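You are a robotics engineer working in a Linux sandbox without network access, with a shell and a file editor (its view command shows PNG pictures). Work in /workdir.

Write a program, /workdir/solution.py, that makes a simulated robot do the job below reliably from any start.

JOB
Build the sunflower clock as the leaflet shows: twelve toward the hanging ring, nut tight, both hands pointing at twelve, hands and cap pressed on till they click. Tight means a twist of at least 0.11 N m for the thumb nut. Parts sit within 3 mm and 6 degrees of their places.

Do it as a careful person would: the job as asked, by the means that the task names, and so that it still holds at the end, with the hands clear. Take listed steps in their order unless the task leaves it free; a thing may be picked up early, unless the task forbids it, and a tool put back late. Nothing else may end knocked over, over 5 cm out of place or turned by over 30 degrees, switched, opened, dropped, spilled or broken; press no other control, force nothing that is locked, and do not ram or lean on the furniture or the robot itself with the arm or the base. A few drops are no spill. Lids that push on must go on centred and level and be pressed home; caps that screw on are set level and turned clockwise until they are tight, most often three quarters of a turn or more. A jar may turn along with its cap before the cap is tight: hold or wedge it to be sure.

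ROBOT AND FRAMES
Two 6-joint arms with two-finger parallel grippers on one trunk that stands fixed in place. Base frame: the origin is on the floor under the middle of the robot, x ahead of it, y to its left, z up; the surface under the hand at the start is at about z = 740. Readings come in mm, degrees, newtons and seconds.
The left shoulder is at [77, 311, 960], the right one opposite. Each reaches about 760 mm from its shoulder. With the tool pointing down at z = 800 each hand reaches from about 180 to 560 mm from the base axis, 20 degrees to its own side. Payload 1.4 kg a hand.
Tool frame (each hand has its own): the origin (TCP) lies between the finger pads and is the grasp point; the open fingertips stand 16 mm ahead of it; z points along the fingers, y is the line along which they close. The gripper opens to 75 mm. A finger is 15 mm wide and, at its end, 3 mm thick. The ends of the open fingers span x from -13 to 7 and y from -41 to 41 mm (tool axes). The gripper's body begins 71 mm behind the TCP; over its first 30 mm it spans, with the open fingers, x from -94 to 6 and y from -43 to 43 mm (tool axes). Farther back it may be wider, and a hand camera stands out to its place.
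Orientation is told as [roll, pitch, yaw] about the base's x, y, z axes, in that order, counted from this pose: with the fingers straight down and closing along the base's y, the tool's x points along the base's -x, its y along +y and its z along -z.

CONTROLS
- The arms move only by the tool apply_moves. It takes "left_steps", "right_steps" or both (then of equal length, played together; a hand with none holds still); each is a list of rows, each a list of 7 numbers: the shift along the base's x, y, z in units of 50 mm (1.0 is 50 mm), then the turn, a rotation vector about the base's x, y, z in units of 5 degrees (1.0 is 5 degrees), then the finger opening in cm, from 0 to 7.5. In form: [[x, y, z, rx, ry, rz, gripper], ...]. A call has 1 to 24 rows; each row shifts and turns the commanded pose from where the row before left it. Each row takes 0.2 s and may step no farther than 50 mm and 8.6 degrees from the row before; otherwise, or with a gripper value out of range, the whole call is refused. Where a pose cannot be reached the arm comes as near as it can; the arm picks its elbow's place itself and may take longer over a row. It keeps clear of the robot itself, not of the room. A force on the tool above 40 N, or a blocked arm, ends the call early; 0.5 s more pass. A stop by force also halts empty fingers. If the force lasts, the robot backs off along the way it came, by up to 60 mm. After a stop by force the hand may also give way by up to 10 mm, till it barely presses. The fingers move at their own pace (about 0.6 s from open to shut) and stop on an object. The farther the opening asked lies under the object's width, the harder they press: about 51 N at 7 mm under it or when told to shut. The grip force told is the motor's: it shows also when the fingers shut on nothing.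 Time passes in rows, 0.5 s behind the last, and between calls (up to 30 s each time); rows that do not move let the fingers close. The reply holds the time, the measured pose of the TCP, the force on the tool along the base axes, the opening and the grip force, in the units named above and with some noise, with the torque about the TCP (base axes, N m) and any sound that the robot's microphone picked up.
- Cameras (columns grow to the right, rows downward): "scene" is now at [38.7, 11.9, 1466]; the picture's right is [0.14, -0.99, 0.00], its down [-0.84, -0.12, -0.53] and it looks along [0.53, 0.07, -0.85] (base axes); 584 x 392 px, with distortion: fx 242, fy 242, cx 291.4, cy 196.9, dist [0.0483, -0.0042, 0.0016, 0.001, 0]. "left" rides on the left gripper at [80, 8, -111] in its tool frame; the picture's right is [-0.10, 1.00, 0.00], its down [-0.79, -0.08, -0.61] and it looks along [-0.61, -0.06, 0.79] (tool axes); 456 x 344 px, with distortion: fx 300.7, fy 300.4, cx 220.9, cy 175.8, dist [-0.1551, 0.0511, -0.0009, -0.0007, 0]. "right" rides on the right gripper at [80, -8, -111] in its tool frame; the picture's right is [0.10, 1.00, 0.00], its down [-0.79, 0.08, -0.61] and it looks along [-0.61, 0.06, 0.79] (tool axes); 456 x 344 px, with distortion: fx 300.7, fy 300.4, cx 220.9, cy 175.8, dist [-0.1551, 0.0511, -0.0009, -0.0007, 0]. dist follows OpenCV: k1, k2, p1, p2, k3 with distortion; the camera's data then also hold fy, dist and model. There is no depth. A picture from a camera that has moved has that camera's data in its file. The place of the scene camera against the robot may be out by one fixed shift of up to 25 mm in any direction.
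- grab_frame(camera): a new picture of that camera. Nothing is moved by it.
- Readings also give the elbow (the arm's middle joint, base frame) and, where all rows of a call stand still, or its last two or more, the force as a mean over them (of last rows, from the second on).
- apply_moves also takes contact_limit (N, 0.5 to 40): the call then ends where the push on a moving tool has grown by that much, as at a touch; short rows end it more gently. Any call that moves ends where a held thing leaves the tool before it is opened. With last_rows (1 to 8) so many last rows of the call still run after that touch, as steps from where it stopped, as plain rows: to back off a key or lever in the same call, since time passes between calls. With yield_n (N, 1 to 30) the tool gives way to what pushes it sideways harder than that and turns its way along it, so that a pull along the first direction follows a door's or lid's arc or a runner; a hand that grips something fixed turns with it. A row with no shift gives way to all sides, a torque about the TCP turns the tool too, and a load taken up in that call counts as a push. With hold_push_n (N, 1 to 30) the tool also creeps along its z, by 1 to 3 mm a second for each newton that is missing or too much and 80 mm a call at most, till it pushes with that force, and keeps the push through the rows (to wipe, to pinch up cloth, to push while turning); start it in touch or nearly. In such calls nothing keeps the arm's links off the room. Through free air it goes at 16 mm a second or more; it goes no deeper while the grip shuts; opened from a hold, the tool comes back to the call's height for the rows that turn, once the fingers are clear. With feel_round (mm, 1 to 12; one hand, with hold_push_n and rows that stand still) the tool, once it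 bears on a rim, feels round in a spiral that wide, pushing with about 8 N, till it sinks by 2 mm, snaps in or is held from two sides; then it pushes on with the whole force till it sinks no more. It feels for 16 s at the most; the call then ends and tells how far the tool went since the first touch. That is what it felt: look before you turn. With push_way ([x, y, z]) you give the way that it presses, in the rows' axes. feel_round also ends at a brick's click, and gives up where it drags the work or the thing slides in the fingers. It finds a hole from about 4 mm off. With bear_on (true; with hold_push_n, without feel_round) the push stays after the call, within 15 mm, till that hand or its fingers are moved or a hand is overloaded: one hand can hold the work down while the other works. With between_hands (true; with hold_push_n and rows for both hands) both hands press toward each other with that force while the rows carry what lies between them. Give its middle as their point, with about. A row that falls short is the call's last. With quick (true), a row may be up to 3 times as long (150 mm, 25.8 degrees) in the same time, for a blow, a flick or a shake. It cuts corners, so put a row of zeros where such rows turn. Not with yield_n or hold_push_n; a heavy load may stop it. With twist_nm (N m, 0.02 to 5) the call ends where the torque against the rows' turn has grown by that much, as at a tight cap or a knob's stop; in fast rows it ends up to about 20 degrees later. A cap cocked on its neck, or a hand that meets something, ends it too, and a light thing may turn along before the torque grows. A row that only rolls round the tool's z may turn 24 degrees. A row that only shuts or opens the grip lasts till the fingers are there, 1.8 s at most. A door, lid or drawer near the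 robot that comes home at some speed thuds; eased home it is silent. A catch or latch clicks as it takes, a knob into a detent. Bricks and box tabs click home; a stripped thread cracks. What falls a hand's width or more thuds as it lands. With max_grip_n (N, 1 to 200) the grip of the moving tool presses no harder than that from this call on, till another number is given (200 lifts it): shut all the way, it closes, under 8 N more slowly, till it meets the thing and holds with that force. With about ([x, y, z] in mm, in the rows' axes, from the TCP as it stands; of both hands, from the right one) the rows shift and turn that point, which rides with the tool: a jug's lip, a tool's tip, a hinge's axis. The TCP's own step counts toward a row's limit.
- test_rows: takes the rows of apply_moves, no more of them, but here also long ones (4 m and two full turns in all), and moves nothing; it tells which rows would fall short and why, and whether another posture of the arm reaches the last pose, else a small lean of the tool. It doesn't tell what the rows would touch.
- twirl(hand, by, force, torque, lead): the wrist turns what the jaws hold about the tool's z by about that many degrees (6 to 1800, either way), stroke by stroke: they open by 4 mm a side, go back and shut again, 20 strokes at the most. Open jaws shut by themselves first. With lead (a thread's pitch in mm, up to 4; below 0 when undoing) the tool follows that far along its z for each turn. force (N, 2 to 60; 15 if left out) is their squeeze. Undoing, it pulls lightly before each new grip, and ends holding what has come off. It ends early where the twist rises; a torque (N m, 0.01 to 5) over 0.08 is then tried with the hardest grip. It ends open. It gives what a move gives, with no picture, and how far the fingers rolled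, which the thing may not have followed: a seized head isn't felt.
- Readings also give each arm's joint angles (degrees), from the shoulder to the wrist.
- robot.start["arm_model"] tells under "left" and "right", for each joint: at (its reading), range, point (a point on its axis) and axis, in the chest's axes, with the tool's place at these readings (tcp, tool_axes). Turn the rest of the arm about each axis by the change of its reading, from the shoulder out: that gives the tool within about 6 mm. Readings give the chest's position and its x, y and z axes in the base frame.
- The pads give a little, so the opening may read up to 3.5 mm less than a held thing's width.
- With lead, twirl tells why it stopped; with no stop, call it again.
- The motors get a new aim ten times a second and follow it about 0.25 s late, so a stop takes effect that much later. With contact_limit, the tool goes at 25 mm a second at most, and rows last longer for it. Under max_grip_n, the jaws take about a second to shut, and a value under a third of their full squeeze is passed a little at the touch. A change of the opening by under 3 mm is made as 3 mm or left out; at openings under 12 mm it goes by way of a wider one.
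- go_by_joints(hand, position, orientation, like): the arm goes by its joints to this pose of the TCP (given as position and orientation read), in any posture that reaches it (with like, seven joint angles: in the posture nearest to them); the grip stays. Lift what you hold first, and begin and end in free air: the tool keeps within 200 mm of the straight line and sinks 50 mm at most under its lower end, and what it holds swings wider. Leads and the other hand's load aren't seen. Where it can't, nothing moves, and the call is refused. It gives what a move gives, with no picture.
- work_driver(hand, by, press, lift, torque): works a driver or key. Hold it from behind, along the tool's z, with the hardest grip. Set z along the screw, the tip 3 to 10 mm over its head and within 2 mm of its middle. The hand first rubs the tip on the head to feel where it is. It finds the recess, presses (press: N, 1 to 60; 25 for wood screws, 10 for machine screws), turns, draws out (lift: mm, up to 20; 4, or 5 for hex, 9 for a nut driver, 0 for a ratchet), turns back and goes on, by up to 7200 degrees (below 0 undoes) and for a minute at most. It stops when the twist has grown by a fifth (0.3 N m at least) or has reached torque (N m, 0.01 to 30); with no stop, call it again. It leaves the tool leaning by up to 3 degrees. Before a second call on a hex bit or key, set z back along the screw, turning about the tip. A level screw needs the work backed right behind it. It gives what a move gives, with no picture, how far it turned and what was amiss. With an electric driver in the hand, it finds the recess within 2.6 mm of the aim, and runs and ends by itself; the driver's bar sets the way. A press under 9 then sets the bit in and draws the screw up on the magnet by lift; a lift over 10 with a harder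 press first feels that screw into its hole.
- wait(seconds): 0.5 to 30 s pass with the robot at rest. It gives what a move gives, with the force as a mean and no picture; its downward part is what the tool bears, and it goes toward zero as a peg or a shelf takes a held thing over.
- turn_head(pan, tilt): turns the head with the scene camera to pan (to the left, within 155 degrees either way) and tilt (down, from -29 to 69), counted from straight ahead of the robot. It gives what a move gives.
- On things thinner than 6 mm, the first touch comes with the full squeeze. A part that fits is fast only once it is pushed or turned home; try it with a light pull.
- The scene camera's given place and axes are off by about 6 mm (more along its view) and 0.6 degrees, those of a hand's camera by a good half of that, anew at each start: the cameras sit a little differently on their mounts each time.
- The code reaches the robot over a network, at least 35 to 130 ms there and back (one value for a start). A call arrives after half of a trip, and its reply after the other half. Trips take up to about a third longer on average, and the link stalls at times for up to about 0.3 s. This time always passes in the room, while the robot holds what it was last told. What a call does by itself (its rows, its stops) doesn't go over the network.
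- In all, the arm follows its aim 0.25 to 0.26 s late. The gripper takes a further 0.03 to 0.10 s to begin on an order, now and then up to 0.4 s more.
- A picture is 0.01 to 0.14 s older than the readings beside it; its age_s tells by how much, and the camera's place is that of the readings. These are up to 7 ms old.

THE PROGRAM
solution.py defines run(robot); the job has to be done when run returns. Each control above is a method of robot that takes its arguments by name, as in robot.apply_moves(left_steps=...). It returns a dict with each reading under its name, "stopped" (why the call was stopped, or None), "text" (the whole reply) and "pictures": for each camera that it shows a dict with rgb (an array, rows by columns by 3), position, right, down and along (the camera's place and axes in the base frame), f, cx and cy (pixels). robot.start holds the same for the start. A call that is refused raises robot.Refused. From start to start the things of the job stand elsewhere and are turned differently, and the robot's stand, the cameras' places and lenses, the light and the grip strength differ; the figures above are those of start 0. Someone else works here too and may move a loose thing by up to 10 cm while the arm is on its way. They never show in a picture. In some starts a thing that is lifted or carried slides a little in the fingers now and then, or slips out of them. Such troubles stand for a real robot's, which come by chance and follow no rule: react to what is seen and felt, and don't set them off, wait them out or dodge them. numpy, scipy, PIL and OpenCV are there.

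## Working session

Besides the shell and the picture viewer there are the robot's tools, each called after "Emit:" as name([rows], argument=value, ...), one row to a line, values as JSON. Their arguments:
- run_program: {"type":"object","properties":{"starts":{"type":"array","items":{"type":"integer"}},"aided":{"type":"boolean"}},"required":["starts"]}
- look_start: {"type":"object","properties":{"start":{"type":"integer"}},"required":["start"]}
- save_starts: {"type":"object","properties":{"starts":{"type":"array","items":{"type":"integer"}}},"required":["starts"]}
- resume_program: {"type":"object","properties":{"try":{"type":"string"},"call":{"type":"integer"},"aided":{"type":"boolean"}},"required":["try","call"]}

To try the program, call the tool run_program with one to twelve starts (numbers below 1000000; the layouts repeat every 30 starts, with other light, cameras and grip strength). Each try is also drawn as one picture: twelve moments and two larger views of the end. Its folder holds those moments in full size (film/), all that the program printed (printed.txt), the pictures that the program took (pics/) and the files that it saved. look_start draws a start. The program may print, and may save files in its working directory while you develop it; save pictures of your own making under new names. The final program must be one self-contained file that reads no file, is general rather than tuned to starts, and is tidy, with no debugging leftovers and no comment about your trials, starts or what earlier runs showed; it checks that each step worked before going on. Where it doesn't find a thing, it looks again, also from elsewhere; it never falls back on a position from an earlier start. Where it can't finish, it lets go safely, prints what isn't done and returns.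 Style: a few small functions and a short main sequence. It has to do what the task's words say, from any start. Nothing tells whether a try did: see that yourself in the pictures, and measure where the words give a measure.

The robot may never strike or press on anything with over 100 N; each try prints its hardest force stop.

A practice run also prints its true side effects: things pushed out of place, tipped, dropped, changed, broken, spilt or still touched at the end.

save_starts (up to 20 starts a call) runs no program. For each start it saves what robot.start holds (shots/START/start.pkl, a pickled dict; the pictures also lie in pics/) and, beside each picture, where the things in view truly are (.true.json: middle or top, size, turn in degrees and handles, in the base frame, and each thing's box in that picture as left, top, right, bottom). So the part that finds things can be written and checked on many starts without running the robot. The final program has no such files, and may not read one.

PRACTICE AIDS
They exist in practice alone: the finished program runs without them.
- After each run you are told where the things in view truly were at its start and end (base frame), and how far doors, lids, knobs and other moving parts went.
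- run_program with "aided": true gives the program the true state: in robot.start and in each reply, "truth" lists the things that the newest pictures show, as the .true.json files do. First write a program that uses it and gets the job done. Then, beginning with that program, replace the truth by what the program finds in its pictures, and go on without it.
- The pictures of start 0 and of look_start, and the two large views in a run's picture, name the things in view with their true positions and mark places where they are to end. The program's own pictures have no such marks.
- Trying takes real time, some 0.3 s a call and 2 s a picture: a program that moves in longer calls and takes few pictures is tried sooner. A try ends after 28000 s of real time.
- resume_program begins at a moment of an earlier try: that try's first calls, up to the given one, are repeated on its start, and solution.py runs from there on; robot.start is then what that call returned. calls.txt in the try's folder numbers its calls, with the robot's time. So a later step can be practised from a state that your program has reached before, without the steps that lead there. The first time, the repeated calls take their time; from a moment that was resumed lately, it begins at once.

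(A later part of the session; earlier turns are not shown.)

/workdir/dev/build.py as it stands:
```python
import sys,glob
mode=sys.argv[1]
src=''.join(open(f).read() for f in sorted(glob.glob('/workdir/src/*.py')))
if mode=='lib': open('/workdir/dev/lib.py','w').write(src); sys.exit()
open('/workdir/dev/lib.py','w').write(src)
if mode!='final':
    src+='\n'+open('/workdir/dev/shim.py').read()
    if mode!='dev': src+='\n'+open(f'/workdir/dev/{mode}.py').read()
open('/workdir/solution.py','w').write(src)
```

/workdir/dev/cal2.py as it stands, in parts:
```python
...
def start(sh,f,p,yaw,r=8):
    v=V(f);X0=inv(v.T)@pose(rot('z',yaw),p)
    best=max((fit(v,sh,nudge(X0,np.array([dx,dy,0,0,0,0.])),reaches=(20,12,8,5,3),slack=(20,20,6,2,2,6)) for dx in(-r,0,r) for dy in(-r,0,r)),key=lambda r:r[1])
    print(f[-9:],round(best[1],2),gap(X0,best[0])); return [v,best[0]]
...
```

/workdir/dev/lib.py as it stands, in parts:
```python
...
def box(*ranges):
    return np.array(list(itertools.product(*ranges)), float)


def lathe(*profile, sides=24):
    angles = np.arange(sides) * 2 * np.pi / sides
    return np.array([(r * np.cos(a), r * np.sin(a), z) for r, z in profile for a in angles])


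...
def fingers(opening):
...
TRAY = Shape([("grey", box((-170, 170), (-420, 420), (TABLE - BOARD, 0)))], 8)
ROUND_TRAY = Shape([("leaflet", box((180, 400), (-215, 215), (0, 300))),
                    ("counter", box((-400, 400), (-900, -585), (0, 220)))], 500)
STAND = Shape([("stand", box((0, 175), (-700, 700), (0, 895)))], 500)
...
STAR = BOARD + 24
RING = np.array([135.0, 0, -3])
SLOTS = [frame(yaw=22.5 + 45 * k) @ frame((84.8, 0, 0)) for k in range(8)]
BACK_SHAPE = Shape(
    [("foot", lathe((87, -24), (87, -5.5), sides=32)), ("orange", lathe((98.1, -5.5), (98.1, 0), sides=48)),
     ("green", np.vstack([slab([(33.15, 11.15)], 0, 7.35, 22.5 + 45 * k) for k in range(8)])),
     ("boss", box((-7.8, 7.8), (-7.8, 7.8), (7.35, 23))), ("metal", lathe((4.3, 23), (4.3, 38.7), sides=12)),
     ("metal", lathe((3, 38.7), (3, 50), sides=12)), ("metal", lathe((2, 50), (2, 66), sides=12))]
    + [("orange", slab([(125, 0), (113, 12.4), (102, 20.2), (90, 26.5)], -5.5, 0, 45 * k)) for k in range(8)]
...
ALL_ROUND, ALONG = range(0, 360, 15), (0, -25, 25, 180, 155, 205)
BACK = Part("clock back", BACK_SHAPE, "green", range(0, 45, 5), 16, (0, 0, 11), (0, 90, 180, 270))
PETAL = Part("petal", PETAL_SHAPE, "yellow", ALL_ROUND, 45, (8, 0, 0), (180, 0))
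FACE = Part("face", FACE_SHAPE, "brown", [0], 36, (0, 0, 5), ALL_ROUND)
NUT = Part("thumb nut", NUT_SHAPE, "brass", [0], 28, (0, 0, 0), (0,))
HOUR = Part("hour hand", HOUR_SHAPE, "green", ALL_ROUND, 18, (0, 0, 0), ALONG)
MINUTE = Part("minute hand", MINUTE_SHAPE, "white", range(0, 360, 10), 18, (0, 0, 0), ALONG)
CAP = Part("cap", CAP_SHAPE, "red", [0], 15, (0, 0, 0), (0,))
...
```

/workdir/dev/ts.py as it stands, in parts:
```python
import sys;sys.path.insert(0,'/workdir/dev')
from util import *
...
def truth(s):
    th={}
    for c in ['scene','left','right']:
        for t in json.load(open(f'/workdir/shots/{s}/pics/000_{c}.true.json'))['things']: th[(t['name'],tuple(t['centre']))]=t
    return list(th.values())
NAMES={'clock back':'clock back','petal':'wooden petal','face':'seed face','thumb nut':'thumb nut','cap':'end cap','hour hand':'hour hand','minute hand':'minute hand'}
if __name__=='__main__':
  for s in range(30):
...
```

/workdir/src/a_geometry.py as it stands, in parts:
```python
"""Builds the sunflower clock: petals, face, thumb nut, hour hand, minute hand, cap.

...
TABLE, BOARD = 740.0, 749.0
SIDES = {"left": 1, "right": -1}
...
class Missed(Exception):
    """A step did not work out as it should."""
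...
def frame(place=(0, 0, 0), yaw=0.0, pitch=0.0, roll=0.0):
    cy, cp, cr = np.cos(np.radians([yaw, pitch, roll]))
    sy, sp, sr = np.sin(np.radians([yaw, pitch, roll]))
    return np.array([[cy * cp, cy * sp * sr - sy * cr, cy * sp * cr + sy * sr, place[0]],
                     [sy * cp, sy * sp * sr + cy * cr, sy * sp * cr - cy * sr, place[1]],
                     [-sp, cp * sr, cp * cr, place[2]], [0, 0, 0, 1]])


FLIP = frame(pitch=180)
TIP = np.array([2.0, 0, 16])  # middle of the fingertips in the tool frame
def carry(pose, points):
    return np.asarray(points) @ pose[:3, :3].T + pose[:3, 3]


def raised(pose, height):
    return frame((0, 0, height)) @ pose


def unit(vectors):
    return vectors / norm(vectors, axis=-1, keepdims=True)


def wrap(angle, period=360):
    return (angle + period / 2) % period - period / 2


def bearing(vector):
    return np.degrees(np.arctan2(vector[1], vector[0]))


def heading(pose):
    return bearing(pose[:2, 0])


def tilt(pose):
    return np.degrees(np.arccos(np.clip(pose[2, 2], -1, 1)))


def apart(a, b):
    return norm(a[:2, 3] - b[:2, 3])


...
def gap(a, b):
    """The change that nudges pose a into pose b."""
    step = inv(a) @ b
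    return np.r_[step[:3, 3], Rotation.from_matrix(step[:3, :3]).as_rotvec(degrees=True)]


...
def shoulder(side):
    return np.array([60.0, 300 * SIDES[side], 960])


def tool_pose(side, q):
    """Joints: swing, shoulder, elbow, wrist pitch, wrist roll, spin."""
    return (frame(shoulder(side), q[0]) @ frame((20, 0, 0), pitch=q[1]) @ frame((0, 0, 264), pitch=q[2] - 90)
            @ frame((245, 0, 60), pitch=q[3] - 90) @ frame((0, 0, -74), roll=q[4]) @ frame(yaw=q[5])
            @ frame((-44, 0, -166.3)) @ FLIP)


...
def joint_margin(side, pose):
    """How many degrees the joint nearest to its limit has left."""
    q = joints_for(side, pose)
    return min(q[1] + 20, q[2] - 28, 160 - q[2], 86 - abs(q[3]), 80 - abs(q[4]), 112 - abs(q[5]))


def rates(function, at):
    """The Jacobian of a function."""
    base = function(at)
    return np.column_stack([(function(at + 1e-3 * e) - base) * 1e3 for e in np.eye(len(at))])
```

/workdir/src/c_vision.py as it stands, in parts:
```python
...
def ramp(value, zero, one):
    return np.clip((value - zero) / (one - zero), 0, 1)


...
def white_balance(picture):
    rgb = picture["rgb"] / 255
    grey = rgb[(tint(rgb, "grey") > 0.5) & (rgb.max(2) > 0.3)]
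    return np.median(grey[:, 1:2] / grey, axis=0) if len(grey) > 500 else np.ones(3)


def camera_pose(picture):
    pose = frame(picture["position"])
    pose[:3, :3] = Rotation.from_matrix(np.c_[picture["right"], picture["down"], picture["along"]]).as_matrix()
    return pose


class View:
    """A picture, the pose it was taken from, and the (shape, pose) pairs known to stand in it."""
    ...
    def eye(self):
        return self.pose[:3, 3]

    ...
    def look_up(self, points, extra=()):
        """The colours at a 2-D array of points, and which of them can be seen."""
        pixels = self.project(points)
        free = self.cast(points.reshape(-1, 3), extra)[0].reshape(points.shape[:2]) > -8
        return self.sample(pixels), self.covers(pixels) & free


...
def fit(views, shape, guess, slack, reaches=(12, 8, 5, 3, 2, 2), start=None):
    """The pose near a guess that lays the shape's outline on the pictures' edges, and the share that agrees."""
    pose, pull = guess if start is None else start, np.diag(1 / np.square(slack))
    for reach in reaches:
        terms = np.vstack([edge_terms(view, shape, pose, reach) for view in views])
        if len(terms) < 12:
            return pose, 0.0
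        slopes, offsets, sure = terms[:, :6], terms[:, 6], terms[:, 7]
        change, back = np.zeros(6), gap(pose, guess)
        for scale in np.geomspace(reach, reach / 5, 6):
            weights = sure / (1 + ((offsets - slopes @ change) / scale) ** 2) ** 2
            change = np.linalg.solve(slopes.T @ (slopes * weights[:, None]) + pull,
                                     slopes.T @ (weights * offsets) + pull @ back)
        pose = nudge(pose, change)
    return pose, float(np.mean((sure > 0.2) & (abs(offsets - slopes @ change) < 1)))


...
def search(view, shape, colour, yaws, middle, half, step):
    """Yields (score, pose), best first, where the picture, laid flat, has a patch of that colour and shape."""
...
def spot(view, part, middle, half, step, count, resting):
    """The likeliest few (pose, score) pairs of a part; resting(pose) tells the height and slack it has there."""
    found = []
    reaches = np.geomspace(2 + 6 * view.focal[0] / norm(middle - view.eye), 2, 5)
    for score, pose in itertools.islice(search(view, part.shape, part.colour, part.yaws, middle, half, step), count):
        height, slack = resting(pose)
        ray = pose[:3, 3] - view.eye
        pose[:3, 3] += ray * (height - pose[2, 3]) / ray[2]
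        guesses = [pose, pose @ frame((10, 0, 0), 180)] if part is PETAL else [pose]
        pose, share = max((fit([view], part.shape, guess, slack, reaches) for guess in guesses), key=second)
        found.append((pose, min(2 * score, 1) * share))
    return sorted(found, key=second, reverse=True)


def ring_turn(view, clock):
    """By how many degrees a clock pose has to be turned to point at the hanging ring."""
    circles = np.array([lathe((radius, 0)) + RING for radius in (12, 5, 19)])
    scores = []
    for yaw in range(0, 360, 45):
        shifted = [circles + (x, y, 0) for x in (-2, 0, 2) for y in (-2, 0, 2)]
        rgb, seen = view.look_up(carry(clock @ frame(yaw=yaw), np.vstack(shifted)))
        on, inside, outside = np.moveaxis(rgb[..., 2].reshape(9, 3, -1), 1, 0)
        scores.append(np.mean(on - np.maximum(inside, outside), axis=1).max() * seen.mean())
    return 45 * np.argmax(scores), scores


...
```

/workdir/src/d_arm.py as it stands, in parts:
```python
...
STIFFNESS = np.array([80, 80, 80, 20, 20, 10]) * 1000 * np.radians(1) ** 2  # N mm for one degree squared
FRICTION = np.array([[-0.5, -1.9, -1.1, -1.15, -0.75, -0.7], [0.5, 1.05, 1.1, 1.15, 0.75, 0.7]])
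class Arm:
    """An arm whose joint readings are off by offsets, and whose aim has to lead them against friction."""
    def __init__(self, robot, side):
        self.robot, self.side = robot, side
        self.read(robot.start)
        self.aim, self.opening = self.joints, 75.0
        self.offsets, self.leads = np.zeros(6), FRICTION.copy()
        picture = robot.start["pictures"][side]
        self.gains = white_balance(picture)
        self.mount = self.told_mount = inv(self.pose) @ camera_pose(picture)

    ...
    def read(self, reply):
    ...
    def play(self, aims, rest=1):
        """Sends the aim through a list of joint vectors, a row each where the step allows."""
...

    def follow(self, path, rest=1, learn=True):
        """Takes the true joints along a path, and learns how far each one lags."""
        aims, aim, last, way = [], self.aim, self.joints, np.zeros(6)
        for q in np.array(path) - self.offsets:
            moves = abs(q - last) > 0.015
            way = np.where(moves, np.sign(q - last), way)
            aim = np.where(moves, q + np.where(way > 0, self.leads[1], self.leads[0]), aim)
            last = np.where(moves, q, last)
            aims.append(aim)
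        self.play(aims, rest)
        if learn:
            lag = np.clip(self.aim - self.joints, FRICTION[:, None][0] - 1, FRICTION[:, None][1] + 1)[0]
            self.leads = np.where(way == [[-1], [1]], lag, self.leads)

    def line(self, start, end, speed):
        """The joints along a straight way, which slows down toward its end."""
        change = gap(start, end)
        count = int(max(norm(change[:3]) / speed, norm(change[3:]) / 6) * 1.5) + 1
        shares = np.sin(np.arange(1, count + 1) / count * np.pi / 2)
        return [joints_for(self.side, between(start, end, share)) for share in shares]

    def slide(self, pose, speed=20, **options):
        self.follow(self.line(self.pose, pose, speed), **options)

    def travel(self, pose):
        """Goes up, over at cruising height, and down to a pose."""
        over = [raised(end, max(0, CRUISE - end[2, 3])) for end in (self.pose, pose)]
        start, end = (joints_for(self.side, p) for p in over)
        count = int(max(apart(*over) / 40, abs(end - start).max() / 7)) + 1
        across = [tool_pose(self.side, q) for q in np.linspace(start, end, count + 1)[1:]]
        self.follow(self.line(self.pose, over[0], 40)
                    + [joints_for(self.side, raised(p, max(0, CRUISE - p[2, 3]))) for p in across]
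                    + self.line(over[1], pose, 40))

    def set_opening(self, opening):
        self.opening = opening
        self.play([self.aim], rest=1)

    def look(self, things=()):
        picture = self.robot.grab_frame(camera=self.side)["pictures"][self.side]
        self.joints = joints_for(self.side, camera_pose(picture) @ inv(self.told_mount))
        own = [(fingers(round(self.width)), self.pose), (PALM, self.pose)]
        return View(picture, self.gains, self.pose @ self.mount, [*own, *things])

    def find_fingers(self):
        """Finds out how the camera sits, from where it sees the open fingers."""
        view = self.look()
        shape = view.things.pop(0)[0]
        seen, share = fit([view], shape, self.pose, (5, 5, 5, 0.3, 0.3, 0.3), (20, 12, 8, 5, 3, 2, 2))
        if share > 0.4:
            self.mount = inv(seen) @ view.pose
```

View /tmp/a.png

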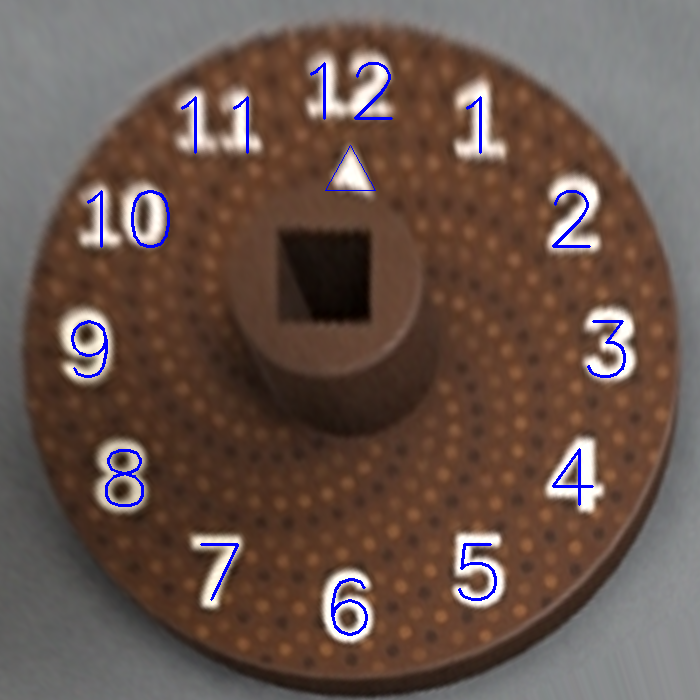

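```bash
cd /workdir && python - <<'E'
p='/workdir/src/c_vision.py';s=open(p).read()
s=s[:s.index("def ring_turn(")]+'''def toward_ring(view, clock):
    """A clock pose, turned so that it points at the hanging ring."""
    circles = np.array([lathe((radius, 0)) + RING for radius in (12, 5, 19)])
    shifted = np.vstack([circles + (x, y, 0) for x in (-2, 0, 2) for y in (-2, 0, 2)])

    def contrast(pose):
        rgb, seen = view.look_up(carry(pose, shifted))
        on, inside, outside = np.moveaxis(rgb[..., 2].reshape(9, 3, -1), 1, 0)
        return np.mean(on - np.maximum(inside, outside), axis=1).max() * seen.mean()

    return max((clock @ frame(yaw=yaw) for yaw in range(0, 360, 45)), key=contrast)


@functools.cache
def dial():
    """Points in rings round the face, and how light its numerals and its pointer make each."""
    drawing, font = np.zeros((700, 700), np.float32), cv2.FONT_HERSHEY_SIMPLEX
    for hour in range(1, 13):
        width, height = cv2.getTextSize(str(hour), font, 2.6, 10)[0]
        x, y = 350 + 258 * np.sin(hour * np.pi / 6), 350 - 258 * np.cos(hour * np.pi / 6)
        cv2.putText(drawing, str(hour), (int(x - width / 2) + 3, int(y + height / 2) - 4), font, 2.6, 1, 10)
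    cv2.fillConvexPoly(drawing, np.array([(350, 145), (325, 190), (375, 190)]), 1)
    points = np.array([lathe((radius, 5.5), sides=720) for radius in range(28, 63)])
    pixels = np.float32(350 - 5 * points[..., 1::-1])
    light = cv2.remap(cv2.GaussianBlur(drawing, (0, 0), 5), pixels, None, cv2.INTER_LINEAR)
    return points, light - light.mean()


def toward_twelve(view, face):
    """A face pose, turned so that it points at the twelve, and how well the numerals match."""
    points, drawn = dial()
    rgb, seen = view.look_up(carry(face, points))
    light = (rgb[..., 2] - rgb[..., 2][seen].sum() / max(seen.sum(), 1)) * seen
    match = np.fft.irfft(np.fft.rfft(light) * np.fft.rfft(drawn).conj()).sum(0)
    return face @ frame(yaw=match.argmax() / 2), match.max() / (norm(light) * norm(drawn) + 1e-9)
'''
s=s.replace('''        found.append((pose, min(2 * score, 1) * share))''','''        if part is FACE:
            pose, match = toward_twelve(view, pose)
            share *= ramp(match, 0.2, 0.5)
        found.append((pose, min(2 * score, 1) * share))''')
open(p,'w').write(s)
p='/workdir/src/a_geometry.py';s=open(p).read()
s=s.replace('''def unit(''','''def level(pose, height):
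    return frame((*pose[:2, 3], height), heading(pose))


def unit(''')
open(p,'w').write(s)
p='/workdir/src/d_arm.py';s=open(p).read()
a=s.index("    def follow(");b=s.index("    def line(")
s=s[:a]+'''    def follow(self, path, rest=1, learn=True):
        """Takes the true joints along a path, and learns how far each one lags."""
        aims, aim, last, run = [], self.aim, self.joints, np.zeros(6)
        for q in np.array(path) - self.offsets:
            step = np.where(abs(q - last) > np.where((q - last) * run > 0, 0, 0.06), q - last, 0)
            run = np.where(step * run < 0, 0, run) + step
            aim = np.where(step != 0, q + np.where(step > 0, self.leads[1], self.leads[0]), aim)
            last = last + step
            aims.append(aim)
        self.play(aims, rest)
        if learn:
            lag = np.clip(self.aim - self.joints, FRICTION - 0.8, FRICTION + 0.8)
            self.leads += (run * [[-1], [1]] > 0.3) * (lag - self.leads) / 2

    def trim(self, point, target, tolerance=0.25):
        """Brings a point of the tool over a target in small steps of the wrist."""
        def place(q):
            return carry(tool_pose(self.side, q + self.offsets), point)[:2]

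        for _ in range(8):
            miss = target[:2] - place(self.joints)
            if norm(miss) < tolerance:
                break
            step, lag = np.zeros(6), self.aim - self.joints
            step[3:5] = np.linalg.solve(rates(place, self.joints)[:, 3:5], miss)
            lead = 0.5 * np.where(step > 0, self.leads[1], self.leads[0])
            step += np.where((abs(step) > 0.03) & ((lead - lag) * step > 0), lead - lag, 0)
            self.play([self.aim + step])

    def push(self, force, rest=1):
        """Bears down with a force in newtons, without a sideways part."""
        drop = -rates(lambda q: tool_pose(self.side, q + self.offsets)[2:3, 3], self.joints)[0]
        give = force * drop / STIFFNESS
        end = self.joints + give + np.clip(give, *self.leads)
        self.play(np.linspace(self.aim, end, int(abs(end - self.aim).max() / 1.5) + 2)[1:], rest)

'''+s[b:]
s=s.replace('''    def set_opening(''','''    def park(self):
        away = frame((260, 440 * SIDES[self.side], 1010)) @ FLIP
        if apart(self.pose, away) > 25:
            self.travel(away)

    def set_opening(''')
s=s.replace("self.offsets, self.leads = np.zeros(6), FRICTION.copy()","self.offsets, self.leads = np.zeros(6), FRICTION.copy()\n        self.held, self.hold = None, None")
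open(p,'w').write(s)
E
cat > src/e_bench.py <<'E'


# ---------------------------------------------------------------- knowing where things are

class Thing:
    def __init__(self, part, pose):
        self.part, self.pose = part, pose


class Relief:
    """The heights of what stands on the table, each widened a little, or much."""

    def __init__(self, things):
        heights = np.full((900, 500), TABLE, np.float32)
        solids = [carry(pose, points) for shape, pose in things for _, points in shape.solids]
        for points in sorted(solids, key=lambda points: points[:, 2].max()):
            cv2.fillConvexPoly(heights, cv2.convexHull(np.int32(points[:, :2] / 2 + (0.5, 450.5))), points[:, 2].max())
        self.maps = {wide: cv2.dilate(heights, np.ones((wide + 1,) * 2)) for wide in (2, 12)}

    def under(self, points, wide=2):
        x, y = np.clip(points[:, :2] / 2 + (0.5, 450.5), 0, (499, 899)).astype(int).T
        return self.maps[wide][y, x]

    def resting(self, part, pose):
        """The height at which a part would lie at a place, and how far its pose may differ from that."""
        rim = carry(pose, part.shape.marks[::4, :3])
        low, high = np.percentile(self.under(np.vstack([rim + shift for shift in box((-4, 4), (-4, 4), [0])])), (0, 95))
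        if part is BACK:
            return STAR, (5, 5, 2, 0.5, 0.5, 10)
        return (low + high) / 2, (5, 5, 1, 0.5, 0.5, 10) if high - low < 1 else (5, 5, 5, 8, 8, 10)


class Bench:
    """The arms, and what is known of the things on the table."""

    def __init__(self, robot):
        self.robot, self.arms = robot, [Arm(robot, side) for side in SIDES]
        self.tray, self.clock = None, Thing(BACK, None)
        self.loose, self.mounted = [], []  # mounted things have their poses in the clock's axes
        self.scene_shift = np.zeros(3)
        self.doubt = np.diag(np.square([1.5] * 12 + [0.0] * 3))  # of the arms' offsets and the clock's x, y, yaw

    def things(self, but=None):
        """The (shape, pose) pairs of the parts."""
        parts = [(thing, thing.pose) for thing in (self.clock, *self.loose)]
        parts += [(thing, self.clock.pose @ thing.pose) for thing in self.mounted]
        return [(thing.part.shape, pose) for thing, pose in parts if thing is not but]

    def relief(self, but=None):
        return Relief([(TRAY, self.tray), (ROUND_TRAY, self.tray), (STAND, np.eye(4)), *self.things(but)])

    def missing(self, part):
        return (8 if part is PETAL else 1) - sum(thing.part is part for thing in self.loose + self.mounted)

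    @property
    def work_spot(self):
        """A place on the board that both hands reach well."""
        return np.array([self.tray[0, 3] - 100, 10, STAR])

    def use(self, arm):
        for other in self.arms:
            if other is not arm:
                other.park()

    def overview(self):
        """A picture of the whole table, and the clock's pose in it."""
        self.use(None)
        picture = self.robot.grab_frame(camera="scene")["pictures"]["scene"]
        view = View(picture, white_balance(picture), frame(self.scene_shift) @ camera_pose(picture))
        _, guess = next(search(view, TRAY, "grey", range(-12, 13, 3), np.array([550, 50, BOARD]), (330, 700), 8))
        tray, share = fit([view], TRAY, guess, (40, 40, 15, 0.2, 0.2, 1), (20, 12, 8, 5, 3, 2, 2))
        self.tray = level(tray, BOARD)
        view.pose = self.tray @ inv(tray) @ view.pose
        middle = carry(self.tray, (-90, 0, STAR - BOARD))
        shape = BACK if not any(thing.part is FACE for thing in self.mounted) else STARS
        clock, score = spot(view, shape, middle, (295, 510), 2.5, 1, lambda _: (STAR, (5, 5, 2, 0.1, 0.1, 10)))[0]
        if min(share, score) < 0.35:
            raise Missed("the board and the clock back were not seen")
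        return view, toward_ring(view, clock)

    def survey(self):
        view, self.clock.pose = self.overview()
        self.loose = []
        for part in (FACE, PETAL, HOUR, MINUTE, CAP, NUT):
            count = self.missing(part)
            view.things = [(ROUND_TRAY, self.tray), *self.things()]
            resting = functools.partial(self.relief().resting, part)
            found = count and spot(view, part, carry(self.tray, (-90, 0, 0)), (295, 510), 2.5, count + 2, resting)
            self.loose += [Thing(part, pose) for pose, score in (found or [])[:count] if score > 0.4]

    def calibrate(self):
        """Finds the arms' offsets from views of the clock, and then the scene camera's."""
        self.robot.turn_head(pan=5, tilt=58)
        self.clock.pose = self.overview()[1]
        for arm, turns in zip(self.arms, ((50, 0, -50), (-50, 0, 50))):
            arm.find_fingers()
            self.use(arm)
            for turn in turns:
                yaw = bearing(self.clock.pose[:3, 3] - shoulder(arm.side)) + turn
                arm.travel(raised(level(self.clock.pose, 0), 900) @ frame(yaw=yaw - heading(self.clock.pose))
                           @ frame((-100, 0, 0), pitch=-5 - turn / 10) @ FLIP)
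                self.sight_clock(arm, moved=not self.doubt[12, 12])
        self.scene_shift[:2] += (self.clock.pose - self.overview()[1])[:2, 3]
        self.survey()

    def sight_clock(self, arm, moved=True):
        """Looks where the clock is. It lies level at a known height, which also tells the arm's offsets."""
        held = [(arm.held.part.shape, arm.pose @ arm.hold)] if arm.held else []
        view = arm.look(self.things(but=self.clock) + held)
        shape, first = BACK_SHAPE, 6 * self.arms.index(arm)
        unsure = np.sqrt(self.doubt[first + 1, first + 1])
        slack = (10, 10, 1 + 10 * unsure, 0.3 + 2 * unsure, 0.3 + 2 * unsure, 10)
        pose, share = fit([view], shape, self.clock.pose, slack)
        if share < 0.7:
            pose = spot(view, BACK, self.clock.pose[:3, 3], (170, 170), 2, 1, lambda _: (STAR, slack))[0][0]
            pose = pose @ frame(yaw=45 * round(wrap(heading(self.clock.pose) - heading(pose)) / 45))
            pose, share = fit([view], shape, pose, slack)
        if share < 0.5:
            raise Missed("the clock is not where it was")
        seen = inv(view.pose) @ pose

        def miss(x):
            camera = tool_pose(arm.side, arm.joints + x[first:first + 6]) @ arm.mount
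            return gap(frame((x[12], x[13], STAR), x[14]), camera @ seen)

        state = np.r_[self.arms[0].offsets, self.arms[1].offsets, self.clock.pose[:2, 3], heading(self.clock.pose)]
        for moved in (moved, True):
            doubt = self.doubt + np.diag(np.square([0.03] * 12 + [30.0 * moved] * 3))
            slopes = rates(miss, state)
            weights = inv(slopes @ doubt @ slopes.T + np.diag(np.square([0.8] * 3 + [0.25] * 3)))
            if miss(state) @ weights @ miss(state) < 30:
                break
        gain = doubt @ slopes.T @ weights
        better = state - gain @ miss(state)
        better -= gain @ (miss(better) - miss(state) - slopes @ (better - state))
        self.doubt = doubt - gain @ slopes @ doubt
        self.arms[0].offsets, self.arms[1].offsets = better[:6], better[6:12]
        self.clock.pose = arm.pose @ arm.mount @ seen

    def locate(self, arm, thing):
        """Looks closely for a thing round its last place."""
        if thing is self.clock:
            return self.sight_clock(arm)
        view = arm.look(self.things(but=thing))
        resting = functools.partial(self.relief(but=thing).resting, thing.part)
        found = spot(view, thing.part, thing.pose[:3, 3], (130, 130), 1.5, 3, resting)
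        pose, score = max(found or [(thing.pose, 0)], key=lambda one: one[1] - apart(one[0], thing.pose) / 300)
        if score < 0.5:
            raise Missed(f"the {thing.part.name} is not where it was")
        thing.pose = pose


# ---------------------------------------------------------------- choosing grips

ROOM = 7  # between an open finger and the part
PITCHES = (-10, 3, -22, -34)
BODY = np.vstack([box(range(-94, 11, 20), range(-70, 71, 20), [-55]), box((58, 80, 102), (-30, -10, 10, 30), (-89, -133)),
                  box((-85, -5), (-40, 40), (-160, -240))])
Plan = namedtuple("Plan", "arm tool target final")


def grip(part, turn, pitch):
    """The tool's pose in a part's axes, with the fingertips' lowest edge at the part's hold."""
    return frame(part.hold + np.array([0, 0, abs(pitch) * 0.07]), turn, pitch) @ FLIP @ frame(-TIP)


def strain(relief, arm, tool, opening):
    """How awkward a tool pose is; infinite if it is out of reach or something is in the way."""
    if norm(tool[:3, 3] - shoulder(arm.side)) > 790 or (margin := joint_margin(arm.side, tool)) < 0:
        return np.inf
    tips, body = carry(tool, fingers(opening).marks[::5, :3]), carry(tool, BODY)
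    sunk = (relief.under(tips) - tips[:, 2]).max()
    if sunk > 6 or (relief.under(body, 12) - body[:, 2]).max() > -6:
        return np.inf
    return 10 / (margin + 3) + max(sunk, 0) / 3 + abs(tilt(tool @ FLIP) - 10) / 15


def holds(relief, part, poses, ways):
    """For each (arm, turn, pitch) that can hold a part at one of some poses: the least strain, and that pose."""
    best = {}
    for way in ways:
        tool = grip(part, *way[1:])
        costs = [strain(relief, way[0], pose @ tool, part.width + 2 * ROOM) for pose in poses]
        if min(costs, default=np.inf) < np.inf:
            best[way] = min(costs), poses[np.argmin(costs)]
    return best


def alike(part, pose):
    """The poses of a part that can't be told from one pose."""
    return [pose @ frame(yaw=yaw) for yaw in (ALL_ROUND if len(part.turns) == 1 else [0])]


def spare_places(bench, relief, thing):
    """Free, flat places for a thing, clear of the clock's way to the work spot; the nearest come first."""
    radius = thing.part.shape.radius
    way = np.linspace(bench.clock.pose[:2, 3], bench.work_spot[:2], 8)
    disc = lathe((radius + 5, 0), (radius * 0.6, 0), (radius * 0.2, 0), sides=20)
    places = []
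    for place in box(range(290, 600, 15), bench.tray[1, 3] + np.arange(-450, 451, 15), [0]):
        heights = np.r_[relief.under(place + disc), relief.under(place + disc, 12)]
        if np.ptp(heights) < 1 and heights[0] < BOARD + 1 and norm(way - place[:2], axis=1).min() > 155 + radius:
            places.append(place + (0, 0, heights[0]))

    def awkward(place):
        return norm(place - thing.pose[:3, 3]) / 4 + min(abs(norm(place - shoulder(side)) - 450) for side in SIDES)

    chosen = []
    for place in sorted(places, key=awkward):
        if all(norm(place - other) > 60 for other in chosen):
            chosen.append(place)
    return chosen[:8]


def plan(bench, thing, goal, aside=False):
    """How to take a thing to its goal, or else to a place from which it can be taken there. None if out of reach."""
    part, relief = thing.part, bench.relief(but=thing)
    ways = list(itertools.product(bench.arms, part.turns, PITCHES))
    takes = holds(relief, part, alike(part, thing.pose), ways)
    sets = holds(relief, part, alike(part, goal), [way for way in ways if part is not PETAL or way[1] == 180])

    def best(first, then):
        return min(((way, first[way][0] + then[way][0]) for way in first if way in then), key=second, default=(None, 50))

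    way, target = best(takes, sets)[0], None
    if way and not aside:
        target = sets[way][1]
    elif takes and part is not BACK:
        least = np.inf
        for rank, place in enumerate(spare_places(bench, relief, thing)):
            for yaw in range(0, 360, 30) if len(part.turns) > 1 else [0]:
                there = holds(relief, part, alike(part, frame(place, yaw)), {**takes, **sets})
                (one, cost), more = best(takes, there), best(there, sets)[1]
                if one and cost + more + rank / 8 < least:
                    way, target, least = one, there[one][1], cost + more + rank / 8
            if least < 3 + rank:
                break
    if target is not None:
        thing.pose = takes[way][1]
        return Plan(way[0], thing.pose @ grip(part, *way[1:]), target, apart(target, goal) < 1)
E
cat > dev/mock.py <<'E'
import sys;sys.path.insert(0,'/workdir/dev')
from ts import *
PARTS={'wooden petal':PETAL,'seed face':FACE,'thumb nut':NUT,'end cap':CAP,'hour hand':HOUR,'minute hand':MINUTE}
def bench_of(s):
    class R: start=pickle.load(open(f'/workdir/shots/{s}/start.pkl','rb'))
    b=Bench(R);T=truth(s);seen=[]
    c=[t for t in T if t['name']=='clock back'][0];b.clock.pose=frame((*c['centre'][:2],STAR),c['yaw']+90)@frame((-12,0,0))
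    tr=[t for t in T if 'board' in t['name']];b.tray=frame((*tr[0]['centre'][:2],BOARD)) if tr else level(b.clock.pose,BOARD)
    for t in T:
        if t['name'] in PARTS:
            p=PARTS[t['name']];yaw=t['yaw']+(90 if p in(FACE,HOUR,MINUTE) else 0);h=p.shape.points[:,2].max()
            P=frame(t['centre'],yaw)@frame(({HOUR.name:-15.5,MINUTE.name:-25.5}.get(p.name,0),0,-h/2))
            if t.get('tilt',0)>3:
                r=b.relief();best=None
                for a in range(0,360,15):
                    Q=frame(t['centre'])@frame(yaw=a)@frame(pitch=t['tilt'])@frame(yaw=yaw-a)@frame((0,0,-h/2));m=carry(Q,p.shape.marks[:,:3]);pen=(Relief([(TRAY,b.tray)]).under(m)-m[:,2]).max()
                    if best is None or pen<best[0]: best=pen,Q
                if p is PETAL: P=best[1]
            b.loose.append(Thing(p,P))
    return b
if __name__=='__main__':
  for s in map(int,sys.argv[1:] or range(30)):
    b=bench_of(s);o=[];t0=time.time()
    def do(th,goal,aside=False):
        txt=th.part.name[:3]
        for _ in range(4):
            p=plan(b,th,goal,aside)
            if p is None:
                txt+=f' DRAG{th.pose[:2,3].astype(int)}{heading(th.pose):.0f}';sh=shoulder('left' if th.pose[1,3]>0 else 'right');th.pose=level(frame(-100*unit(th.pose[:3,3]-sh))@th.pose,BOARD);continue
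            txt+=f" {p.arm.side[0]}{tilt(p.tool@FLIP):.0f}";th.pose=p.target
            if p.final or aside: break
        else: txt+=' FAIL'
        o.append(txt)
    def slot_for(th,clock):
        side=min(SIDES,key=lambda s:norm(shoulder(s)-th.pose[:3,3]));az=bearing(clock[:3,3]-shoulder(side))
        free=[S for S in SLOTS if not any(m.pose is S for m in b.mounted)]
        off=[wrap(heading(clock@S)+180-az) for S in free]
        k=min(range(len(free)),key=lambda k:SIDES[side]*off[k] if abs(off[k])<85 else 100+abs(off[k]))
        return free[k],off[k]
    W=frame(b.work_spot,heading(b.clock.pose))
    for th in list(b.loose):
        pts=carry(th.pose,th.part.shape.points)[:,:2]
        if norm(pts-W[:2,3],axis=1).min()<150 or min(norm(pts-w,axis=1).min() for w in np.linspace(b.clock.pose[:2,3],W[:2,3],6))<100:
            do(th,W@slot_for(th,W)[0] if th.part is PETAL else raised(W,10),True);o[-1]='*'+o[-1]
    do(b.clock,W)
    for th in sorted([t for t in b.loose if t.part is PETAL],key=lambda t:norm(t.pose[:3,3]-shoulder('left')) if t.pose[1,3]>10 else 0):
        S,off=slot_for(th,b.clock.pose)
        if abs(off)>85: do(b.clock,b.clock.pose@frame(yaw=-np.clip(off,-95,95)));S,off=slot_for(th,b.clock.pose)
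        do(th,b.clock.pose@S);b.loose.remove(th);th.pose=S;b.mounted.append(th)
    for p,z in((FACE,10),(NUT,28),(HOUR,38.7),(MINUTE,50),(CAP,59)):
        for th in [t for t in b.loose if t.part is p]:
            do(th,raised(b.clock.pose,z+(3 if p is CAP else 0)));b.loose.remove(th);th.pose=frame((0,0,z));b.mounted.append(th)
    print(s,round(time.time()-t0),'|'.join(o).replace('pet ','p '),round(heading(b.clock.pose)))
E
python dev/build.py lib; python dev/mock.py
```

```text
0 0 *p r10|clo l10|p r10 r10|p r10|p l16 l10|p l19|p l10|p l22|clo l10|p DRAG[640 330]90 l10|p DRAG[688 460]-3 l22 l10|fac r22|thu l10|hou r10|min r10|cap l10 95
1 1 *p l10|*p r10|clo l22|p r10|p l16 l10|p l10|p l10|p l10|clo l10|p l34 l10|clo l10|p DRAG[660 329]90 l10|p DRAG[679 492]7 l22 l10|fac r34 l10|thu l10|hou r10|min r10|cap l10 170
2 1 *p r10|clo l22|p r10|p r20 r10|p l8|p l10|p l3 l10|p DRAG[588 501]-88 l10|clo l10|p DRAG[658 455]89 l10|p DRAG[731 397]-93 DRAG[637 383]-93 l10|fac r34 r22|thu l10|hou r10|min r10|cap l10 94
3 0 *p r10|clo l22|p DRAG[232 -40]49 DRAG[ 186 -108]49 DRAG[ 146 -169]49 DRAG[ 113 -219]49 FAIL|p r10|p l10|p l10|p l10|p l10|clo l10|p DRAG[687 330]99 l22|p DRAG[678 507]39 l22 l10|fac r34|thu l10|hou r10|min r10|cap l10 95
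4 1 *p r17|*p r10|*fac r22|clo l22|p r10|p r10|p DRAG[239 183]-136 DRAG[180 221]-136 DRAG[133 251]-136 DRAG[101 273]-136 FAIL|p l10|p l10|p l34 l10|clo l10|p DRAG[660 329]90 l10|p DRAG[726 454]95 DRAG[632 432]95 l10|fac r22|thu l10|hou r10|cap l10 95
5 1 *p r10|*p l10|clo l22|p r10|p l10|p l10 l10|p l10|p l10|clo l10|p l19|clo l10|p DRAG[660 329]90 l10|p DRAG[668 482]-120 l22|fac r34 r10|thu l10|hou r10|cap l10 170
6 0 clo l34|p r16 r10|p r10|p l17|p l10|p l10|p l10|clo l10|p DRAG[674 435]-61 l3 l10|p DRAG[712 305]-162 l22|fac r22|thu l10|hou r10|min r10|cap l10 95
7 1 *p l17|*p r10|clo l22|p r10|p l18|p l18|p l10|p l10|clo l10|p l10|clo l10|p DRAG[667 342]64 l10 l10|p DRAG[705 488]-114 l34|fac r34 l10|thu l10|hou r10|min r10|cap l10 170
8 1 *p r10|*p l10|clo l22|p r10|p l10|p l10 l10|p l10|p l10|clo l10|p l22|clo l10|p DRAG[691 475]-9 l22 l10|p DRAG[713 365]-13 l22 l10|fac r34 r10|thu l10|hou r10|cap l10 170
9 0 *p r8|*p r10|clo l22|p l10 r10|p r10|p l10|p l10|p l10|p DRAG[578 532]-61 l10|clo l10|p DRAG[660 329]90 l10|p DRAG[694 476]153 l22|fac r34|thu l10|hou r10|min r10|cap l10 95
10 0 *p l17|*fac r22|clo l22|p r10|p r1|p l17|p l17|p l10|p l3 l10|clo l10|p DRAG[660 329]90 l10|p DRAG[671 465]152 l22|fac r10|thu l10|hou r10|min r10|cap l10 95
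11 0 *p l10|*p r10|clo l22|p r10|p r10|p l10 l10|p l16 l10|p l10|p DRAG[583 432]96 l10|clo l10|p DRAG[652 275]90 l10|p DRAG[689 400]81 l3 l10|fac r22|thu l10|hou r10|min r10|cap l10 95
12 1 *p l3|clo l22|p r10|p r10 l10|p l10 l10|p l10|p l10|clo l10|p DRAG[622 514]-26 l10 l10|clo l10|p DRAG[680 368]-3 l22 l10|p DRAG[726 506]103 DRAG[634 478]103 l10|fac r34 r10|thu l10|hou r10|cap l10 170
13 0 *p r10|clo l22|p r17|p r10|p l6 l10|p l10 l10|p l10|p l22|clo l10|p DRAG[657 526]-42 l22 l10|p DRAG[699 391]8 l22 l10|fac r34|thu l10|hou r10|min r10|cap l10 95
14 1 *p l17|*p r10|*fac r34|clo l10|p r10|p l10|p l10|p l10 l10|p l10|clo l10|p DRAG[624 568]87 l22 l10|clo l10|p DRAG[711 429]0 l22 l10|p DRAG[715 545]141 DRAG[625 511]141 l10|fac r10|thu l10|hou r10|min r10|cap l10 170
15 0 *p l15|*fac r22|clo l22|p r10|p r10|p l10|p l10|p l10|p l10|clo l10|p DRAG[660 329]90 l10|p DRAG[684 473]75 l34 l10|fac r10|thu l10|hou r10|min r10|cap l10 95
16 0 clo l34|p r9|p r22|p DRAG[236 131]-46 DRAG[182 182]-46 DRAG[137 225]-46 DRAG[104 257]-46 FAIL|p l10|p l10|p l10|clo l10|p DRAG[660 229]90 l10|p DRAG[729 286]94 DRAG[634 287]94 l10|fac r10|thu l10|hou r10|cap l10 95
17 0 *p r10|*p r10|clo l22|p r10|p l10 l10|p l10|p l10|p l10|clo l10|p l22 l10|clo l10|p DRAG[660 329]90 l10|p DRAG[707 488]-57 DRAG[615 461]-57 l10|fac r22|thu l10|hou r10|cap DRAG[223 348]-71 DRAG[164 330]-71 DRAG[120 317]-71 DRAG[ 92 309]-71 FAIL 170
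18 0 *p r17|*p r10|clo l22|p r10|p r10|p l21|p l10|p l10|p l3 l10|clo l10|p DRAG[654 333]90 l10|p DRAG[675 510]163 l22|fac r34|thu l10|hou r10|cap l10 95
19 0 *p r10|clo l22|p l14 r10|p r10|p l16|p l10|p l10|p DRAG[639 475]-93 DRAG[548 447]-93 l10|clo l10|p DRAG[669 331]133 l10|p DRAG[725 467]-74 DRAG[633 443]-74 l10|fac r22|thu l10|hou r10|cap l10 94
20 0 *p r10|clo l22|p l10 r10|p r10|p DRAG[258 327]115 DRAG[191 317]115 DRAG[138 310]115 DRAG[103 305]115 FAIL|p l10|p l10|p DRAG[576 524]120 l10|clo l10|p DRAG[660 454]90 l10|p DRAG[733 467]97 DRAG[640 443]97 l10|fac r34|thu l10|hou r10|min r10|cap l10 95
21 1 *p l6|*fac r34|clo l22|p r10|p r10 r10|p l3 l10|p l10|p l10|p l22 l10|clo l10|p DRAG[660 329]90 l10|p DRAG[674 521]114 DRAG[584 488]114 l10|fac l10|thu l10|hou r10|min r10|cap l10 95
22 0 *p r17|clo l10|p r12 r10|p r10|p DRAG[252 367]107 DRAG[187 344]107 DRAG[136 326]107 DRAG[102 314]107 FAIL|p l7 l10|p l10|p l10|clo l10|p l34|p DRAG[683 494]-26 l22 l10|fac r22|thu l10|hou r10|cap l10 93
23 0 *p r10|*p r10|clo l10|p r10|p l10 l10|p l10|p l10 l10|p l10|clo l10|p l34 l10|clo l10|p DRAG[698 374]-10 l22 l10|p DRAG[710 516]89 DRAG[619 485]89 l10|fac r34|thu l10|hou r10|min r10|cap l10 81
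24 0 *p l18|clo l22|p r10|p r10|p l10|p l10 l10|p l10|p l34 l10|clo l10|p DRAG[678 436]-15 l22 l10|p DRAG[710 360]179 l22|fac r34|thu l10|hou r10|cap l10 95
25 0 *p l5|clo l22|p r10|p r10|p DRAG[230 171]102 DRAG[174 213]102 DRAG[129 247]102 DRAG[ 99 270]102 FAIL|p l10 l10|p l10|p l10|clo l10|p DRAG[671 517]-78 DRAG[581 485]-78 l10|p DRAG[711 393]-98 DRAG[616 379]-98 l10|fac r34|thu l10|hou r10|cap l10 95
26 0 *p l6|*p r10|clo l10|p r10|p r10|p l10|p l10|p l10|p l22 l10|clo l10|p DRAG[642 334]89 l10|p DRAG[701 481]-51 DRAG[609 455]-51 l10 l10|fac r22|thu l10|hou r10|cap l10 94
27 0 *p r10|clo l22|p r10|p r10|p l10 l10|p l10|p l10|p l34 l10|clo l10|p DRAG[660 329]90 l10|p DRAG[680 491]139 l22|fac r34|thu l10|hou r10|cap l10 95
28 0 *p DRAG[333 -23]-98 l10|*p r10|clo l10|p r10|p l10 l10|p l10|p l10|p l10|clo l10|p l3 l10|clo l10|p DRAG[637 331]89 l10|p DRAG[659 499]-57 l3 l10|fac r22|thu l10|hou r10|min r10|cap l10 169
29 1 *p r10|*fac r22|clo l22|p r22|p r10|p DRAG[236 319]27 DRAG[173 312]27 DRAG[126 307]27 DRAG[ 96 303]27 FAIL|p l10|p l10 l10|p DRAG[616 487]-78 l10|clo l10|p DRAG[660 329]90 l10|p DRAG[727 498]158 l34|fac r10|thu l10|hou r10 r10|min r10 r10|cap l10 -174
```

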